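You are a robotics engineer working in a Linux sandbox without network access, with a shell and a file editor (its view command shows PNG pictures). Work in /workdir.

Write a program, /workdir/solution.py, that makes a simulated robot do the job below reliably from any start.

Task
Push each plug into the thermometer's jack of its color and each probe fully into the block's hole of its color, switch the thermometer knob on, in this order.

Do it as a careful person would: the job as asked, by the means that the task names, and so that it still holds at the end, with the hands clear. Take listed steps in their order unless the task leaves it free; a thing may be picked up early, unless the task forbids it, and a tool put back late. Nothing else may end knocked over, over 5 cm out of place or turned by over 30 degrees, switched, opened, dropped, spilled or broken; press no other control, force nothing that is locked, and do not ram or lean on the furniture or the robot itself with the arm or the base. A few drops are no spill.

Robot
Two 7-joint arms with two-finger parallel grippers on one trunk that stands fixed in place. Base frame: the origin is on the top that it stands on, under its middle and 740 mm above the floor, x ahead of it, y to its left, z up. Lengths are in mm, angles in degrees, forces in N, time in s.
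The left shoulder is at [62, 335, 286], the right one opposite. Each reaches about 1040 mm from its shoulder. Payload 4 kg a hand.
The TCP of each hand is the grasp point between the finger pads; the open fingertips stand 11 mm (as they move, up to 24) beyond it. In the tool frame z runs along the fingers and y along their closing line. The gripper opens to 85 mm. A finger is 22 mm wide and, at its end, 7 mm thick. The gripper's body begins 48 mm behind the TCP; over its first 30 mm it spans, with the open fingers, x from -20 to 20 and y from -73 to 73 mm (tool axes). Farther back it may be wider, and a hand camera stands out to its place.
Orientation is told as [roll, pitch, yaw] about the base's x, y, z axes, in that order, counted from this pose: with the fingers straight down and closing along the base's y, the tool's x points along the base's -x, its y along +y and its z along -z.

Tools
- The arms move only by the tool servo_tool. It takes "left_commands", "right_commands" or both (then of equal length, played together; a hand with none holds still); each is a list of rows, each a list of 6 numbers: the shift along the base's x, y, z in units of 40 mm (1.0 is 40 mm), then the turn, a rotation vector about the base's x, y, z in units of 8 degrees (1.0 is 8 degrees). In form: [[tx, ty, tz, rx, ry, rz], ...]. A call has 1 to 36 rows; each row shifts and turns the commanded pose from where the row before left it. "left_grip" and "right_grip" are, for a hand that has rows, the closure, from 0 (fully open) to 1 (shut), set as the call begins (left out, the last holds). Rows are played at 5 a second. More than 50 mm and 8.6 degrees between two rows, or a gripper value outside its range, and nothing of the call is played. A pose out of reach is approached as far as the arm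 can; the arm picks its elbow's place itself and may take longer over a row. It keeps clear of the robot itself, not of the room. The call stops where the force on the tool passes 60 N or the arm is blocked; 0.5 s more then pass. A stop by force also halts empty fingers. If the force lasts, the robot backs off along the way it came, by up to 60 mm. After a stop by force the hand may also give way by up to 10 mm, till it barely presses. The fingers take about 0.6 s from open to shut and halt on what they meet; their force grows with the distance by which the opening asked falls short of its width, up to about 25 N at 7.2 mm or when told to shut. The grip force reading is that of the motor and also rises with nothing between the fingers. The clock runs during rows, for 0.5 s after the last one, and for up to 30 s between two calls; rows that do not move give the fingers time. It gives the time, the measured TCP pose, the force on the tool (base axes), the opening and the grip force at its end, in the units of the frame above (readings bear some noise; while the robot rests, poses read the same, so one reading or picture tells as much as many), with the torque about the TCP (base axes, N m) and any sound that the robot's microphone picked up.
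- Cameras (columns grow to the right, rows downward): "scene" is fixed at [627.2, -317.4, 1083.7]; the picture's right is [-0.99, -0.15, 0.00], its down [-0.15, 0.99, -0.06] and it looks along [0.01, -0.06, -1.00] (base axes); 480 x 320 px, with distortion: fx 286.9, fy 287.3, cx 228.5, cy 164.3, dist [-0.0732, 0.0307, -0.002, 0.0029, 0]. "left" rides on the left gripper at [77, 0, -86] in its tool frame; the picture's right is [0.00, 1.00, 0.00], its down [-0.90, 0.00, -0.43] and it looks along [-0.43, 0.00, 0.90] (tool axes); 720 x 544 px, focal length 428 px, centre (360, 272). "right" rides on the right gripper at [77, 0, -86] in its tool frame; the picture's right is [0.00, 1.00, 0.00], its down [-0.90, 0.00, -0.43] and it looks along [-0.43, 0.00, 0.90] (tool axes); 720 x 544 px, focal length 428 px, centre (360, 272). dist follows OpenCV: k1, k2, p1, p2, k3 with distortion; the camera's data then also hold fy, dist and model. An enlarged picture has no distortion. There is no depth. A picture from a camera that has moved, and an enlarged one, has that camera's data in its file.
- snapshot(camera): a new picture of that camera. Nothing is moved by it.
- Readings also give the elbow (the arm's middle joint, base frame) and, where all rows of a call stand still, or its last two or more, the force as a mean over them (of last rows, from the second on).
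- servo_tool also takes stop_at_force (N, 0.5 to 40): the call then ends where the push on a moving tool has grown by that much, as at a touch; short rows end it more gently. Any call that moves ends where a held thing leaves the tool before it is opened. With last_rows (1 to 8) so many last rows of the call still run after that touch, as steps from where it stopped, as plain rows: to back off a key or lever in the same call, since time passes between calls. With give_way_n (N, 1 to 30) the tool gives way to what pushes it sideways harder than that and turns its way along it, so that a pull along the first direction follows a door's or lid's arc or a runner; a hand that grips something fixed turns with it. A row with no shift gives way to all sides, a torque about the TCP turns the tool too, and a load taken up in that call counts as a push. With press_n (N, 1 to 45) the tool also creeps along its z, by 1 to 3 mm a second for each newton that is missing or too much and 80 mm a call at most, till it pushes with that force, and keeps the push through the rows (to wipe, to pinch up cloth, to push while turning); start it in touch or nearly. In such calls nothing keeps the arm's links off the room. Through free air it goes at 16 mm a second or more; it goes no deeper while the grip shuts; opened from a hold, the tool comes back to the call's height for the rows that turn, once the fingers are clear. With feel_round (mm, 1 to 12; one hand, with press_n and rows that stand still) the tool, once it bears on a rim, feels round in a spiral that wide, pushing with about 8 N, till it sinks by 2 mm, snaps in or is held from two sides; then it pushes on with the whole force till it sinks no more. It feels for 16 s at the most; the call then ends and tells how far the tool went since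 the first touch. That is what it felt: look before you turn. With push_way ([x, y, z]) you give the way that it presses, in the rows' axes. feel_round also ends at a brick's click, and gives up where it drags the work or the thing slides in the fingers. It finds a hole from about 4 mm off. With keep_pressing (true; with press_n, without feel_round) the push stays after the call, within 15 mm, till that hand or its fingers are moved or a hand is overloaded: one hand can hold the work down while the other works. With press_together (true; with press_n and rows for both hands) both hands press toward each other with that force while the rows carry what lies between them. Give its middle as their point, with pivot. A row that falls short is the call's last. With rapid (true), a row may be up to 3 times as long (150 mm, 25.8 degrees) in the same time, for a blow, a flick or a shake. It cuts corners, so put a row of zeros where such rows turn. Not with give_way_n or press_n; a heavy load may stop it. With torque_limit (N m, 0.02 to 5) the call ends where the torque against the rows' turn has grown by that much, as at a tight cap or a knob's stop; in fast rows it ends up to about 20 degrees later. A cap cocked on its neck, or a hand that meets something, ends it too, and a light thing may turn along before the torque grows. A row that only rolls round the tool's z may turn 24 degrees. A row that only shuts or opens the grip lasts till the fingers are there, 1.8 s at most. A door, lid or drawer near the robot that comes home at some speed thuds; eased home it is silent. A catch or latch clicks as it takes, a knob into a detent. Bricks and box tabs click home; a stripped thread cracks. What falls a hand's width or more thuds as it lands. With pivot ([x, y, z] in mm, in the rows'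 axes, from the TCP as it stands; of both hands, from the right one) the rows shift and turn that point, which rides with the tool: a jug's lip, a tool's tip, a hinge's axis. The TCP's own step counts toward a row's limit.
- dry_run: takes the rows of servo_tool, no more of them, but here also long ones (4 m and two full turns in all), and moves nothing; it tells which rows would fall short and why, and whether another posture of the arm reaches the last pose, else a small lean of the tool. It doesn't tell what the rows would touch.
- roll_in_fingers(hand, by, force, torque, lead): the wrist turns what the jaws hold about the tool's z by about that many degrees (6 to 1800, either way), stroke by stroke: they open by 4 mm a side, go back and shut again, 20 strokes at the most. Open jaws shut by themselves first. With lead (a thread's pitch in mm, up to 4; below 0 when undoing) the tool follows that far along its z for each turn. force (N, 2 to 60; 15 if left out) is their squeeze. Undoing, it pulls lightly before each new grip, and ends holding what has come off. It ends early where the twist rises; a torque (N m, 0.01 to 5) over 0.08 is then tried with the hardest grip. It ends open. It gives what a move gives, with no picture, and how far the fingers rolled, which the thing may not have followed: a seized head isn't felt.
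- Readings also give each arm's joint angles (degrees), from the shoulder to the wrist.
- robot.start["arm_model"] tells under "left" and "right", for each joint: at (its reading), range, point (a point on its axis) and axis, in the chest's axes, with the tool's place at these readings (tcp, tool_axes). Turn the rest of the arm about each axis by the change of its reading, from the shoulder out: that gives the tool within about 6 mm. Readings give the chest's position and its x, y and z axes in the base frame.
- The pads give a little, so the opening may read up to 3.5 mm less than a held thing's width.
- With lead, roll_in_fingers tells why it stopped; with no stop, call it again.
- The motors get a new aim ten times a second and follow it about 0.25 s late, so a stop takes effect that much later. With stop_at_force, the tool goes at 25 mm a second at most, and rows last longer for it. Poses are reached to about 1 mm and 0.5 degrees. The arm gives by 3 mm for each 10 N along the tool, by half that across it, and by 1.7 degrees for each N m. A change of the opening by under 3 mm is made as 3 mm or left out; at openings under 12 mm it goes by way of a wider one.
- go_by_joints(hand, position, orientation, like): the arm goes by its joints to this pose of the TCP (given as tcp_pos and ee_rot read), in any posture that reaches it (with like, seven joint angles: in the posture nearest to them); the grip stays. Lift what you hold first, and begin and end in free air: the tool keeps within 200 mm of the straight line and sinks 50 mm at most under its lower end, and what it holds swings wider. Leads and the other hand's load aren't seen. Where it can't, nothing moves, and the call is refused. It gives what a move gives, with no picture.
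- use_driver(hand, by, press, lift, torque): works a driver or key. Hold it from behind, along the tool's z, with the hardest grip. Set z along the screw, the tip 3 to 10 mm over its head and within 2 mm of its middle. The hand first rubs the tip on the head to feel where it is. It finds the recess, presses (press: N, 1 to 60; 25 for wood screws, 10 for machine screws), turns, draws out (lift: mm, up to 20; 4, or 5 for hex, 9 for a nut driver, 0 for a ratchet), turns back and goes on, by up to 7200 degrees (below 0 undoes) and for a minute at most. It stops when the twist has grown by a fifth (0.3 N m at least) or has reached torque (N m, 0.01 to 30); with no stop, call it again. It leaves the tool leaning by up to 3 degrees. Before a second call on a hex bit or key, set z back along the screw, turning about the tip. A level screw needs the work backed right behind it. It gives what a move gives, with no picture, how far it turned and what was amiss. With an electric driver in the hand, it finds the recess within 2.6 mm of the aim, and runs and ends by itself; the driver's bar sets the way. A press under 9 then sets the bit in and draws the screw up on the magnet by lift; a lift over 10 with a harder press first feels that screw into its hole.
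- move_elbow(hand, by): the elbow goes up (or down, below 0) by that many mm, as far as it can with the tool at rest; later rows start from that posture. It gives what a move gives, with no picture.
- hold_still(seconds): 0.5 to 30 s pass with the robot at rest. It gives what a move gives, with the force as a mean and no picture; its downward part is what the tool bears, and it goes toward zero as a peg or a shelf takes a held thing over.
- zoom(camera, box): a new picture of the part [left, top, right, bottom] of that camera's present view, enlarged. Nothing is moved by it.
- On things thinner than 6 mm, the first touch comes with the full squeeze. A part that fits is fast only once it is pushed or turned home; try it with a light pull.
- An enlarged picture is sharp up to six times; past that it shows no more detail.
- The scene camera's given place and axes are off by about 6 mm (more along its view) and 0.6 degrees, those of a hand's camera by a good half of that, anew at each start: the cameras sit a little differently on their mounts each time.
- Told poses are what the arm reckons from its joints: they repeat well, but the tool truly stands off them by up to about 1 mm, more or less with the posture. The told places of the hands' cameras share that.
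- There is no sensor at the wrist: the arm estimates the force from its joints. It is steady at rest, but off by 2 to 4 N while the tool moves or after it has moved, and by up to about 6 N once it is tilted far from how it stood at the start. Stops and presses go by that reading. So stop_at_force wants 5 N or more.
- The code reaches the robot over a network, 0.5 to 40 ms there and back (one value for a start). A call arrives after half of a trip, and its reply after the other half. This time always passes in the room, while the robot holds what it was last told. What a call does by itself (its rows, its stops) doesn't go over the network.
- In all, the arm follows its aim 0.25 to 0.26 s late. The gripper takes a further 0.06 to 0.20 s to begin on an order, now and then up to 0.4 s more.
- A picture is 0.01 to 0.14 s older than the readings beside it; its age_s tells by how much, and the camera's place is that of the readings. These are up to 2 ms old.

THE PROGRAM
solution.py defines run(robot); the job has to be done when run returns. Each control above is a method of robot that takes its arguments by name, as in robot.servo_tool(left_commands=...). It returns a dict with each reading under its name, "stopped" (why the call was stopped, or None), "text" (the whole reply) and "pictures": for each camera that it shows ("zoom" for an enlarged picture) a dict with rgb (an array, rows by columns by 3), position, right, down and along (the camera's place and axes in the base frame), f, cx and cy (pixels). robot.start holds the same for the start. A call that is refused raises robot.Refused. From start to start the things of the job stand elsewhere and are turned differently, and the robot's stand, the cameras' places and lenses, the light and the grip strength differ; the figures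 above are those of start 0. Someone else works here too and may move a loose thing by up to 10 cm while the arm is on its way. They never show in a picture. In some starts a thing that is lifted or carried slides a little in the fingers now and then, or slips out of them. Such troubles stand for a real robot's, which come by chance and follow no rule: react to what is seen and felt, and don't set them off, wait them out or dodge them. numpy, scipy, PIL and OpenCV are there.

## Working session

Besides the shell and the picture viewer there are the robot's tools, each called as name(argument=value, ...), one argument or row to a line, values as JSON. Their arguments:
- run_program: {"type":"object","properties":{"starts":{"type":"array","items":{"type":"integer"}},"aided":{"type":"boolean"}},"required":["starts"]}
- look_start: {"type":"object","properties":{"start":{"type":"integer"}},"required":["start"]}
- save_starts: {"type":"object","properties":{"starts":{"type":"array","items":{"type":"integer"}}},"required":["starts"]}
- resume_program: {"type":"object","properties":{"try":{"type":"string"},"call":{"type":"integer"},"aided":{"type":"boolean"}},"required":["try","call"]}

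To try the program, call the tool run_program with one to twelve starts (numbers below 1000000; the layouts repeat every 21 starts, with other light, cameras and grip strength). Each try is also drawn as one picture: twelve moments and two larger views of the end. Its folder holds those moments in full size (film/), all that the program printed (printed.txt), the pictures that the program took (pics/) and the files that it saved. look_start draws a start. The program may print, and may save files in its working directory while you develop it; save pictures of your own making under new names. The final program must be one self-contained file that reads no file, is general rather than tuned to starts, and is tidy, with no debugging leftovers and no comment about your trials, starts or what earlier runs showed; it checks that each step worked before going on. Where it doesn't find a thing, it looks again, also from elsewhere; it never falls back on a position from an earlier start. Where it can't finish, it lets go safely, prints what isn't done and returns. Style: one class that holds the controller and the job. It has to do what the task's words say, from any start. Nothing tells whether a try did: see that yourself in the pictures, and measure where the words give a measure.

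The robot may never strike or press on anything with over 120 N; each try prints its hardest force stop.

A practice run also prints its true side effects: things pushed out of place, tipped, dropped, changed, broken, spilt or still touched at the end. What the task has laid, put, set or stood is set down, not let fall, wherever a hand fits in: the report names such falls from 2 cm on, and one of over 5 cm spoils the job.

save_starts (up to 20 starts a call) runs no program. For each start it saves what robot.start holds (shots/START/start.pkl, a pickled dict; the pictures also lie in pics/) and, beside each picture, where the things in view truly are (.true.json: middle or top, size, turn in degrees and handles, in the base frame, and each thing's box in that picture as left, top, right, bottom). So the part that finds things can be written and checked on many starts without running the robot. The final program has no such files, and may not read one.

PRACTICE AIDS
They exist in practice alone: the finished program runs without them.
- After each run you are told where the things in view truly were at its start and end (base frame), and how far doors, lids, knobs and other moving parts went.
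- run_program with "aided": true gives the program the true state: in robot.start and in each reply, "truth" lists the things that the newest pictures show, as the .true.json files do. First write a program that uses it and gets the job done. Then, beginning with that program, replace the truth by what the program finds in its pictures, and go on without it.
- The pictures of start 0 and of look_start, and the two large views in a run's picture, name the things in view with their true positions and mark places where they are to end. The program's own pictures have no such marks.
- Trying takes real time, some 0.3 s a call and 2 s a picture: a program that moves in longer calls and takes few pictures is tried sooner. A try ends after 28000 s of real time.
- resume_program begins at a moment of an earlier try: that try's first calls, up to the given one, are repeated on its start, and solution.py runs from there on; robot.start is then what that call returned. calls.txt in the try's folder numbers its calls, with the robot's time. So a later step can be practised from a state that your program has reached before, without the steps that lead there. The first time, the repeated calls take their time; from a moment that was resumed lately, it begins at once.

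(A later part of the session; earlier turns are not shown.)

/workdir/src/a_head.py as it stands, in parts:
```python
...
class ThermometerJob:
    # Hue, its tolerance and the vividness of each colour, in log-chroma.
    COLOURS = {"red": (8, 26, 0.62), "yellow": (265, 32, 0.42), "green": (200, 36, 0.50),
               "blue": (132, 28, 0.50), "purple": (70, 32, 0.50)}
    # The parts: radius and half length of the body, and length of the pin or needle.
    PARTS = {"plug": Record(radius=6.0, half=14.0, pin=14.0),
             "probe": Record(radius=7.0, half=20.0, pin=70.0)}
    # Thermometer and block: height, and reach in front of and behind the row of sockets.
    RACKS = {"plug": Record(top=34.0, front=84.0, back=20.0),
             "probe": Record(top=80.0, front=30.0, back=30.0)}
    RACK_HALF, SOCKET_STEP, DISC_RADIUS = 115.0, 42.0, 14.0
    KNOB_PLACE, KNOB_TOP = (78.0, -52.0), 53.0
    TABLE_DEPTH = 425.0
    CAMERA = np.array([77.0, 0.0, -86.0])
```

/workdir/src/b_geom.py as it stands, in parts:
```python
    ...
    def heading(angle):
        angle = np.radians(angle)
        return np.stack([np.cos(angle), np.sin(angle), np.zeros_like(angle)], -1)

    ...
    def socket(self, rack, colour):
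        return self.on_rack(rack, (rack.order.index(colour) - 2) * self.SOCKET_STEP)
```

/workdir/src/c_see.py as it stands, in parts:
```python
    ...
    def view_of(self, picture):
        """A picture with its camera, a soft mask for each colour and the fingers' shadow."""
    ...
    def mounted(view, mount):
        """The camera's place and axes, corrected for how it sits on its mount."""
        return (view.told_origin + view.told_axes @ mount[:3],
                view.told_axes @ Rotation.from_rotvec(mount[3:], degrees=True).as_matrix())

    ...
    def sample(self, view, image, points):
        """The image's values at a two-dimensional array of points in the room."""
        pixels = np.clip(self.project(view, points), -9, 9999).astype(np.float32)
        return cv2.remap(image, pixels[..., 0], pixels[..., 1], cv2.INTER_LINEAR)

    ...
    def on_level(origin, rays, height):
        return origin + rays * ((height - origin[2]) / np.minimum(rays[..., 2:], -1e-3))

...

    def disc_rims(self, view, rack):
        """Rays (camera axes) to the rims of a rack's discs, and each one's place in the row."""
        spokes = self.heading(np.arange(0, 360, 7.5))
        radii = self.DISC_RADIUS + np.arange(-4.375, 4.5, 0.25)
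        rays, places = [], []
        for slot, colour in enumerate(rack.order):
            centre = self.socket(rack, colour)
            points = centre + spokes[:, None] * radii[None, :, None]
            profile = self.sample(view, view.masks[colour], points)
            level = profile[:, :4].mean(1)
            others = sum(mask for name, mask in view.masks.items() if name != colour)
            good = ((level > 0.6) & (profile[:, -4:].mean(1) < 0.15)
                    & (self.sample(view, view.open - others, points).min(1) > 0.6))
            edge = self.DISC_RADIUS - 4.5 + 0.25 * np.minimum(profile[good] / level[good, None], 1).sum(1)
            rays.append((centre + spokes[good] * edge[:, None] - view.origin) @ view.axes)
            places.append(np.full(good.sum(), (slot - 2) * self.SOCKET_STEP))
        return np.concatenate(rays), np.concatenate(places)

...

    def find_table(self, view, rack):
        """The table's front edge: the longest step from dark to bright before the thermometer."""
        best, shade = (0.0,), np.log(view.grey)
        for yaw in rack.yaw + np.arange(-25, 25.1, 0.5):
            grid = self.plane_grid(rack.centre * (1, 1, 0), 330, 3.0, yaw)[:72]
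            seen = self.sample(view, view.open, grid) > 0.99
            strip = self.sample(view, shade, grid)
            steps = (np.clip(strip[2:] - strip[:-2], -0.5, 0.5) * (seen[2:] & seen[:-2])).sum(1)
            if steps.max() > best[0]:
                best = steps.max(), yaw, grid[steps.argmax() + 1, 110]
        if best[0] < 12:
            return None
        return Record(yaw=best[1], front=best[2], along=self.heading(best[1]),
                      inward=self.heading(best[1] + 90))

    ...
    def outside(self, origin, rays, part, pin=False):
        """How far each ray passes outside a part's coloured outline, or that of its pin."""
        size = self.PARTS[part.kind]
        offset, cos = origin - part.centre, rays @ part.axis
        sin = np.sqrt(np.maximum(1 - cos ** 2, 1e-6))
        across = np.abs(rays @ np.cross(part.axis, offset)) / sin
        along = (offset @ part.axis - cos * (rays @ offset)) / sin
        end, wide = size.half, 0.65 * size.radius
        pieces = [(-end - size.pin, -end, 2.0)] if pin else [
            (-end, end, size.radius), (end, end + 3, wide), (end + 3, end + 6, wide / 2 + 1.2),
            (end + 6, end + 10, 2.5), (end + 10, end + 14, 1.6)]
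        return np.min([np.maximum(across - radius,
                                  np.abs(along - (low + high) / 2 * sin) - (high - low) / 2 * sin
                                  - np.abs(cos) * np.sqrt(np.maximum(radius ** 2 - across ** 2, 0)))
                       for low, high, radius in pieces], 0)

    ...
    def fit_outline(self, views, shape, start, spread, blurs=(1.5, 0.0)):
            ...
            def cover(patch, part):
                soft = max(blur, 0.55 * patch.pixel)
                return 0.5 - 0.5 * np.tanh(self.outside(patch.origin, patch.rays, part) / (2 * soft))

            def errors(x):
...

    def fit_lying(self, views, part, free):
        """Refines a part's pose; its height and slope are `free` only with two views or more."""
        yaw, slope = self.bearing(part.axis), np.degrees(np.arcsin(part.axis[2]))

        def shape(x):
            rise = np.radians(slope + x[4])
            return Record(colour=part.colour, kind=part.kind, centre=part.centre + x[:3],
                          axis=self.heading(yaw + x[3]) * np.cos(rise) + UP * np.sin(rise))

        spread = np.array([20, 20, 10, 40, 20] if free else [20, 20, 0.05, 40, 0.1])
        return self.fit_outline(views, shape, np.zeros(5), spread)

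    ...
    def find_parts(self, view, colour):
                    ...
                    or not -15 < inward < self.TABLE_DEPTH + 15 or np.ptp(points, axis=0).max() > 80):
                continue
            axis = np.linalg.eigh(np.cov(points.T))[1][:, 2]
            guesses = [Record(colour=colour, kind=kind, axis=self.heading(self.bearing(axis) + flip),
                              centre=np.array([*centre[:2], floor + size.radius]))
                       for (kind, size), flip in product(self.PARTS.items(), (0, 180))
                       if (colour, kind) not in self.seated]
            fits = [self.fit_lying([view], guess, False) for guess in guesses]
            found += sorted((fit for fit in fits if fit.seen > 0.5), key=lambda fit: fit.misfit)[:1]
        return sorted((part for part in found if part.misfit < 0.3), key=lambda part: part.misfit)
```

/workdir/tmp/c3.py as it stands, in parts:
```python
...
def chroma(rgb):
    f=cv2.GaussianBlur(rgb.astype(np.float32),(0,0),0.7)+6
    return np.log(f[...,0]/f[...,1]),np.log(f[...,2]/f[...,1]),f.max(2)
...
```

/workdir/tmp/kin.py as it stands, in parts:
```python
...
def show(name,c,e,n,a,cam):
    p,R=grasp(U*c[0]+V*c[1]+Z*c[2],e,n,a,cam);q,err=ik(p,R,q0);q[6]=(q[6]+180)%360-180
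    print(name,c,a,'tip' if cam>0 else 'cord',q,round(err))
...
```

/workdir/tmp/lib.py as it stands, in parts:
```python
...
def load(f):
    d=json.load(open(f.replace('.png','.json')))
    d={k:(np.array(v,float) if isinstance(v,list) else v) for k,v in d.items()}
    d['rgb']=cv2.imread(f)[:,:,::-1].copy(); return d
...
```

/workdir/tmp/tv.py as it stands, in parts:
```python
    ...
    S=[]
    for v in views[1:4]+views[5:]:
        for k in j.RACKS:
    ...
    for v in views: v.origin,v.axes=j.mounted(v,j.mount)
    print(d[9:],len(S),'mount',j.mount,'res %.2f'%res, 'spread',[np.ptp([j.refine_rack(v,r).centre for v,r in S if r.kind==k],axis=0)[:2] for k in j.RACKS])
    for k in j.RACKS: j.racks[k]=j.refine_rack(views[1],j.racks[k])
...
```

```bash
cd /workdir; python3 - <<'E'
s=open('src/c_see.py').read()
a=s.index('    def disc_rims'); b=s.index('    def find_table')
new='''    def disc_middles(self, view, rack):
        """Rays (camera axes) to the middles of the discs whose rims show, and their places."""
        spokes = self.heading(np.arange(0, 360, 7.5))
        radii = self.DISC_RADIUS + np.arange(-4.875, 4, 0.25)
        rays, places = [], []
        for slot, colour in enumerate(rack.order):
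            centre = self.socket(rack, colour)
            clear = view.open - sum(mask for name, mask in view.masks.items() if name != colour)
            for _ in range(3):
                points = centre + spokes[:, None] * radii[None, :, None]
                profile = self.sample(view, view.masks[colour], points)
                level = profile[:, :4].mean(1)
                good = ((level > 0.6) & (profile[:, -4:].mean(1) < 0.15)
                        & (self.sample(view, clear, points).min(1) > 0.6))
                if good.sum() < 12:
                    break
                edge = 0.25 * np.minimum(profile[good] / level[good, None], 1).sum(1) - 4.5
                fit = least_squares(lambda x: np.append(spokes[good, :2] @ x[:2] + x[2] - edge, x[2] / 2),
                                    np.zeros(3), loss="cauchy", f_scale=0.3)
                centre = centre + [*fit.x[:2], 0]
            if good.sum() >= 24 and np.sum(np.abs(fit.fun) < 0.5) >= 22:
                rays.append((centre - view.origin) @ view.axes)
                places.append((slot - 2) * self.SOCKET_STEP)
        return np.reshape(rays, (-1, 3)), np.array(places)

    def disc_errors(self, view, mount, discs, top, pose):
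        origin, axes = self.mounted(view, mount)
        points = self.on_level(origin, discs[0] @ axes.T, top)
        return (points[:, :2] - pose[:2] - np.outer(discs[1], self.heading(pose[2])[:2])).ravel()

    def refine_rack(self, view, rack):
        """The rack fitted to the rims of its discs, or None where too few of them show."""
        discs = self.disc_middles(view, rack)
        if len(discs[1]) < 2:
            return None
        fit = least_squares(lambda pose: self.disc_errors(view, self.mount, discs, rack.top, pose),
                            [*rack.centre[:2], rack.yaw], loss="soft_l1", f_scale=0.4)
        if np.median(np.abs(fit.fun)) > 1.5:
            return None
        return Record(**{**vars(rack), "centre": np.array([*fit.x[:2], rack.top]), "yaw": fit.x[2]})

    def calibrate(self, sightings):
        """Fits the camera's mount to (view, rack) pairs seen from several sides."""
        kinds = list(self.RACKS)
        discs = [self.disc_middles(view, rack) for view, rack in sightings]
        racks = {rack.kind: rack for _, rack in sightings}

        def errors(x):
            poses = dict(zip(kinds, x[6:].reshape(2, 3)))
            return np.concatenate([self.disc_errors(view, x[:6], seen, rack.top, poses[rack.kind])
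                                   for (view, rack), seen in zip(sightings, discs)]
                                  + [x[:3] / 3.0, x[3:6] / 0.25])

        start = np.concatenate([self.mount] + [[*racks[kind].centre[:2], racks[kind].yaw]
                                               for kind in kinds])
        fit = least_squares(errors, start)
        return fit.x[:6], float(np.sqrt(np.mean(fit.fun[:-6] ** 2)))

'''
open('src/c_see.py','w').write(s[:a]+new+s[b:])
s=open('tmp/tv.py').read()
s=s.replace("views[1:4]+views[5:]","views").replace(""", 'spread',[np.ptp([j.refine_rack(v,r).centre for v,r in S if r.kind==k],axis=0)[:2] for k in j.RACKS]""","").replace('err<3 ','err<5 ')
open('tmp/tv.py','w').write(s)
E
python3 tmp/tv.py
```

```text
start0 10 mount [ 0.8  -1.11  0.02 -0.09 -0.5   0.18] res 0.51
   table -44.8 5.6 knob err [2.45 0.94] 1.2s True
    10 2.3/0.06 3.3/0.06 3.1/0.06 4.1/0.07 3.8/0.05 4.8/0.05 3.8/0.04 3.9/0.05 2.3/0.04 2.1/0.05 3.2/0.04 3.2/0.05 3.0/0.12 2.8/0.12 2.1s
start10 9 mount [-0.97 -4.21 -1.33 -0.23 -0.   -0.26] res 0.29
   table -45.5 0.9 knob err [-0.08  0.42] 1.1s True
    9 2.3/0.06 1.9/0.07 2.5/0.08 1.0/0.05 0.8/0.06 1.0/0.05 0.4/0.05 1.5/0.03 2.0/0.04 2.6/0.05 1.9/0.06 [4:blue plug BAD 44 0 0.10] 3.0/0.13 2.0s
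start14 10 mount [-3.23  2.83 -1.5  -0.07  0.01 -0.02] res 0.31
   table -45.0 0.3 knob err [ 0.16 -0.79] 1.0s True
    9 1.4/0.11 0.9/0.05 1.2/0.07 0.3/0.04 0.2/0.05 0.9/0.04 0.6/0.05 0.7/0.05 1.0/0.12 0.9/0.04 0.2/0.06 [4:blue plug BAD 44 0 0.10] 0.8/0.14 1.9s
start16 10 mount [ 0.52 -1.58 -7.56 -0.23 -0.17  0.22] res 0.16
   table -44.9 1.2 knob err [0.68 0.62] 1.0s True
    10 1.6/0.07 1.5/0.06 2.6/0.08 1.2/0.06 1.2/0.06 1.3/0.04 0.6/0.04 2.1/0.04 2.5/0.04 1.1/0.05 2.0/0.06 1.0/0.12 0.7/0.12 1.9s
start17 10 mount [-2.36  2.8   0.15 -0.16 -0.21 -0.05] res 0.27
   table -44.9 1.9 knob err [-0.19 -0.94] 1.1s True
    10 0.1/0.07 [0:red plug BAD 12 167 0.08] 0.7/0.06 0.7/0.07 0.9/0.04 1.9/0.04 0.6/0.05 0.4/0.06 1.0/0.07 1.3/0.08 1.5/0.05 1.5/0.06 1.0/0.09 0.6/0.09 2.2s
start19 11 mount [-2.07 -3.08 -3.2   0.18 -0.16 -0.12] res 0.16
   table -44.7 1.1 knob err [-0.16 -0.37] 1.1s True
    10 0.6/0.06 [0:red plug BAD 182 6 0.27] 0.8/0.06 0.8/0.06 1.1/0.05 1.4/0.06 0.8/0.04 1.0/0.05 0.5/0.03 0.6/0.04 1.0/0.06 0.9/0.06 0.4/0.08 0.9/0.08 2.2s
start22 11 mount [-2.38 -0.25  3.2  -0.32  0.15 -0.44] res 0.41
   table -44.3 2.0 knob err [ 0.58 -1.42] 1.2s True
    10 1.8/0.06 2.5/0.08 1.1/0.06 2.3/0.07 0.4/0.05 1.1/0.05 [0:green plug BAD 213 83 0.28] 0.7/0.04 1.5/0.04 1.1/0.03 1.0/0.03 2.2/0.06 0.9/0.07 1.7/0.10 1.8/0.11 2.2s
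start26 11 mount [-0.53  0.38  1.33 -0.09  0.12  0.07] res 0.09
   table -45.3 -0.1 knob err [ 0.08 -0.44] 1.1s True
    9 0.9/0.06 0.7/0.07 1.7/0.07 1.6/0.07 1.0/0.05 1.7/0.06 1.8/0.04 1.1/0.04 0.3/0.04 0.5/0.04 1.2/0.04 1.5/0.05 [4:blue plug BAD 43 5 0.12] 0.7/0.15 2.1s
start3 11 mount [ 4.16  0.68 -2.84  0.33 -0.11 -0.31] res 0.32
   table -44.8 2.1 knob err [-0.18 -0.78] 1.1s True
    9 0.4/0.05 0.1/0.08 1.3/0.06 0.7/0.09 0.5/0.05 0.3/0.06 0.5/0.04 0.5/0.05 1.5/0.04 1.6/0.04 0.7/0.05 1.3/0.06 [4:blue plug BAD 43 0 0.11] 1.7/0.12 2.0s
start4 10 mount [ 0.84  4.88 -0.71 -0.05 -0.2   0.12] res 0.12
   table -45.0 -0.3 knob err [ 0.85 -0.1 ] 1.1s True
    9 1.6/0.07 0.9/0.07 2.0/0.08 1.2/0.05 0.8/0.05 0.7/0.05 1.0/0.05 1.0/0.04 1.0/0.04 0.7/0.04 1.5/0.05 1.2/0.12 [4:blue plug BAD 43 0 0.12] 2.1s
start5 10 mount [-0.56 -0.16 -2.27 -0.06  0.08 -0.1 ] res 0.17
   table -45.2 -0.2 knob err [-0.11 -0.36] 1.0s True
    10 1.2/0.06 0.8/0.08 1.2/0.08 1.5/0.11 1.2/0.05 1.1/0.05 1.4/0.04 0.4/0.04 0.2/0.03 0.4/0.05 1.4/0.06 0.9/0.06 0.1/0.06 0.6/0.07 2.0s
start9 10 mount [-1.2  -1.53 -3.11 -0.36  0.17  0.03] res 0.47
   table -45.1 1.5 knob err [-0.51 -2.07] 1.1s True
    10 0.8/0.05 0.6/0.07 0.2/0.08 0.2/0.06 0.9/0.07 0.3/0.04 0.6/0.04 0.6/0.05 0.2/0.05 0.5/0.07 0.2/0.08 1.5/0.09 1.3/0.09 2.0s
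```

```bash
cd /workdir; cat > tmp/tv3.py <<'E'
import sys,pickle,glob,time,numpy as np,cv2
src=''.join(open('src/'+f).read() for f in('a_head.py','b_geom.py','c_see.py'))
exec(src)
R0=np.diag([-1.,1,-1])
BGR=dict(red=(0,0,255),yellow=(0,255,255),green=(0,255,0),blue=(255,120,0),purple=(255,0,200))
rows=[]
for s,i in((10,4),(17,0),(26,4),(22,0)):
    vs=pickle.load(open(f'runs/007_start{s}/views.pkl','rb'))
    j=ThermometerJob.__new__(ThermometerJob); j.mount=np.zeros(6); j.opening=85
    c,truth,p,e=vs[i]
    j.tcp=np.array(p); j.axes=Rotation.from_euler('xyz',e,degrees=True).as_matrix()@R0
    v=j.view_of(c)
    m=sum(v.masks[k][...,None]*np.array(BGR[k]) for k in BGR)+(1-v.open[...,None])*50
    rows.append(np.hstack([c['rgb'][:,:,::-1],np.clip(m,0,255).astype(np.uint8)])[:400])
cv2.imwrite('tmp/a.png',np.vstack(rows))
E
python3 tmp/tv3.py
```

```text
(no output)
```

View /workdir/tmp/a.png

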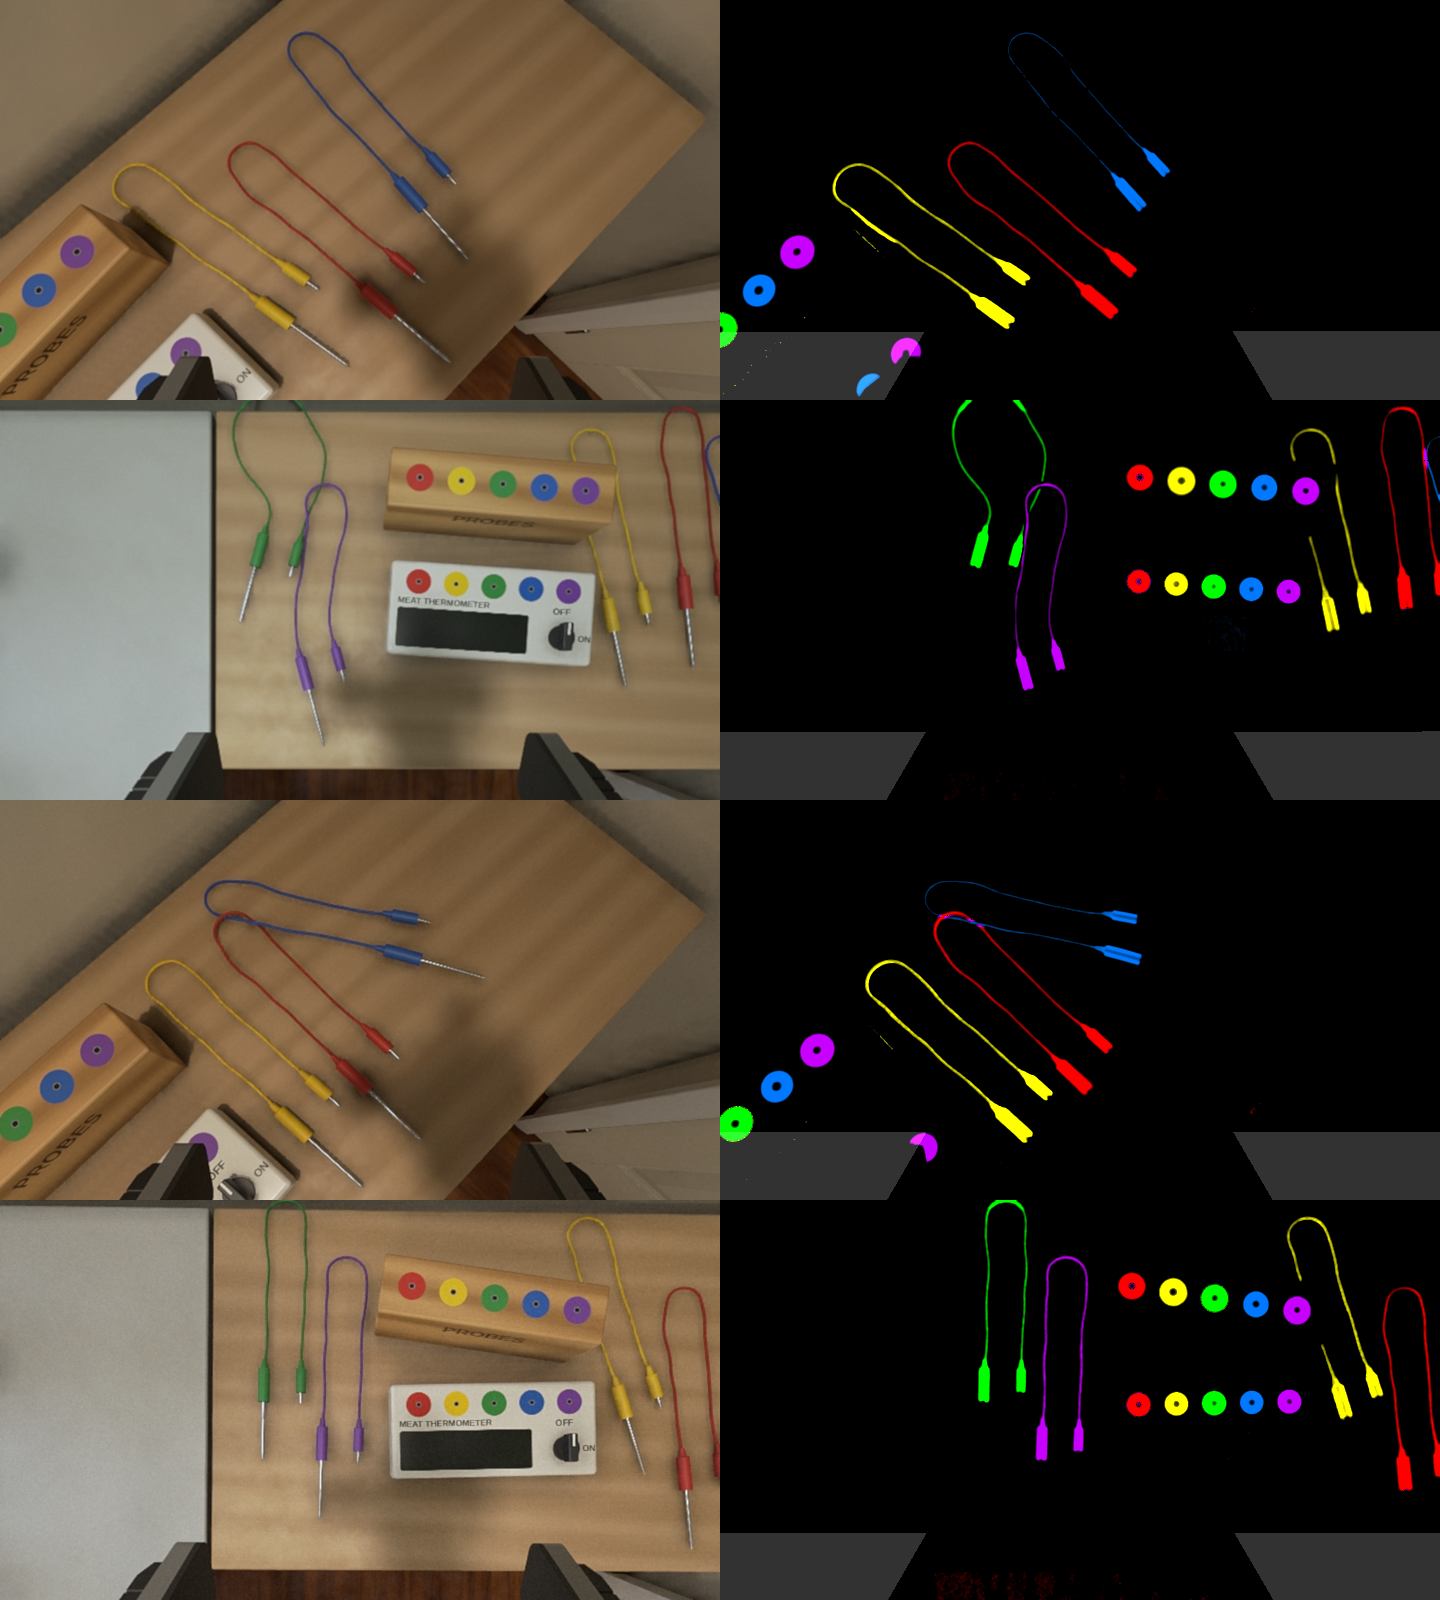

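```bash
cd /workdir; python3 - <<'E'
s=open('src/a_head.py').read()
s=s.replace('''    # Hue, its tolerance and the vividness of each colour, in log-chroma.
    COLOURS = {"red": (8, 26, 0.62), "yellow": (265, 32, 0.42), "green": (200, 36, 0.50),
               "blue": (132, 28, 0.50), "purple": (70, 32, 0.50)}
''','''    # Each colour's hue, its tolerance and its vividness, in log-chroma.
    COLOURS = {"red": (8, 26, 0.62), "yellow": (265, 32, 0.42), "green": (200, 36, 0.50),
               "blue": (132, 28, 0.40), "purple": (70, 32, 0.50)}
    # Blurred against wood, these colours pass through grey and lose so many pixels at an edge.
    THINNING = {"blue": 0.7}
''')
open('src/a_head.py','w').write(s)
s=open('src/c_see.py').read()
s=s.replace('''                return 0.5 - 0.5 * np.tanh(self.outside(patch.origin, patch.rays, part) / (2 * soft))
''','''                gap = self.outside(patch.origin, patch.rays, part)
                return 0.5 - 0.5 * np.tanh((gap + self.THINNING.get(part.colour, 0) * patch.pixel) / (2 * soft))
''')
a=s.index("        size = self.PARTS[part.kind]\n        wrong, seen"); b=s.index("    def fit_lying")
s=s[:a]+'''        patches = [self.patch(view, part, 5) for view in views]
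        models = [cover(patch, part) for patch in patches]
        part.misfit = max(float(np.sum((model - patch.values) ** 2) + 1) / (model.sum() + 1)
                          for model, patch in zip(models, patches))
        half = self.PARTS[part.kind].half
        line = part.centre + np.linspace(-half - 3, half + 14, 12)[None, :, None] * part.axis
        part.seen = min(float(self.sample(view, view.open, line).mean()) for view in views)
        return part

'''+s[b:]
s=s.replace("if fit.seen > 0.5)","if fit.seen > 0.95)").replace("part.misfit < 0.3)","part.misfit < 0.25)")
open('src/c_see.py','w').write(s)
E
python3 tmp/tv.py | grep -v table | grep -v mount
```

```text
    10 3.3/0.07 3.1/0.07 4.1/0.08 3.8/0.05 4.8/0.06 3.8/0.05 3.9/0.05 2.3/0.05 2.1/0.05 3.2/0.05 3.2/0.05 2.4/0.05 2.8/0.07 2.4s
    10 2.3/0.06 2.0/0.07 2.5/0.08 0.9/0.06 0.8/0.06 1.0/0.05 0.5/0.05 1.6/0.04 2.0/0.04 2.6/0.06 1.9/0.06 2.4/0.05 2.9/0.05 2.3s
    10 1.4/0.12 0.9/0.05 1.2/0.08 0.3/0.05 0.2/0.06 0.9/0.04 0.6/0.06 0.7/0.05 1.0/0.12 0.9/0.05 0.2/0.08 0.5/0.05 0.8/0.05 2.2s
    10 1.6/0.07 1.5/0.07 2.6/0.09 1.2/0.06 1.2/0.06 1.3/0.05 0.6/0.05 2.1/0.05 2.5/0.05 1.1/0.06 2.0/0.07 0.6/0.05 1.0/0.07 2.2s
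    10 0.1/0.08 0.7/0.07 0.7/0.07 0.9/0.04 1.9/0.05 0.6/0.06 0.4/0.06 1.0/0.08 1.3/0.08 1.5/0.06 1.5/0.06 0.9/0.05 0.6/0.08 2.4s
    10 0.6/0.07 0.8/0.07 0.8/0.08 1.5/0.07 1.1/0.07 0.8/0.05 1.0/0.06 0.6/0.04 0.6/0.05 1.0/0.07 0.9/0.07 0.8/0.06 0.1/0.10 2.3s
    10 1.8/0.06 1.1/0.06 2.3/0.08 1.1/0.06 0.4/0.06 0.7/0.05 1.5/0.05 1.1/0.03 1.0/0.04 2.2/0.06 0.9/0.08 1.5/0.05 1.3/0.06 2.4s
    10 0.9/0.07 0.7/0.08 1.7/0.08 1.6/0.08 1.0/0.06 1.7/0.06 1.8/0.04 1.1/0.05 0.3/0.04 0.5/0.05 1.2/0.05 1.5/0.06 0.9/0.05 0.3/0.07 2.2s
    10 0.4/0.06 0.1/0.08 1.3/0.07 0.7/0.10 0.5/0.06 0.3/0.07 0.5/0.06 0.5/0.06 1.5/0.04 1.6/0.05 0.7/0.06 1.3/0.07 1.1/0.06 1.6/0.07 2.2s
    10 1.6/0.07 0.9/0.08 2.0/0.09 0.8/0.06 1.2/0.06 0.7/0.05 1.0/0.05 1.0/0.05 1.0/0.05 0.7/0.05 1.5/0.06 0.5/0.05 1.0/0.06 2.2s
    10 1.2/0.07 0.8/0.09 1.2/0.09 1.5/0.11 1.2/0.06 1.1/0.06 0.4/0.05 1.4/0.05 0.2/0.04 0.4/0.06 1.4/0.07 0.9/0.07 0.1/0.09 0.6/0.15 2.1s
    10 0.8/0.06 0.5/0.08 0.3/0.08 0.3/0.06 0.8/0.07 0.4/0.04 0.5/0.04 0.3/0.06 0.5/0.06 0.4/0.07 0.3/0.08 1.5/0.06 1.6/0.10 2.1s
```

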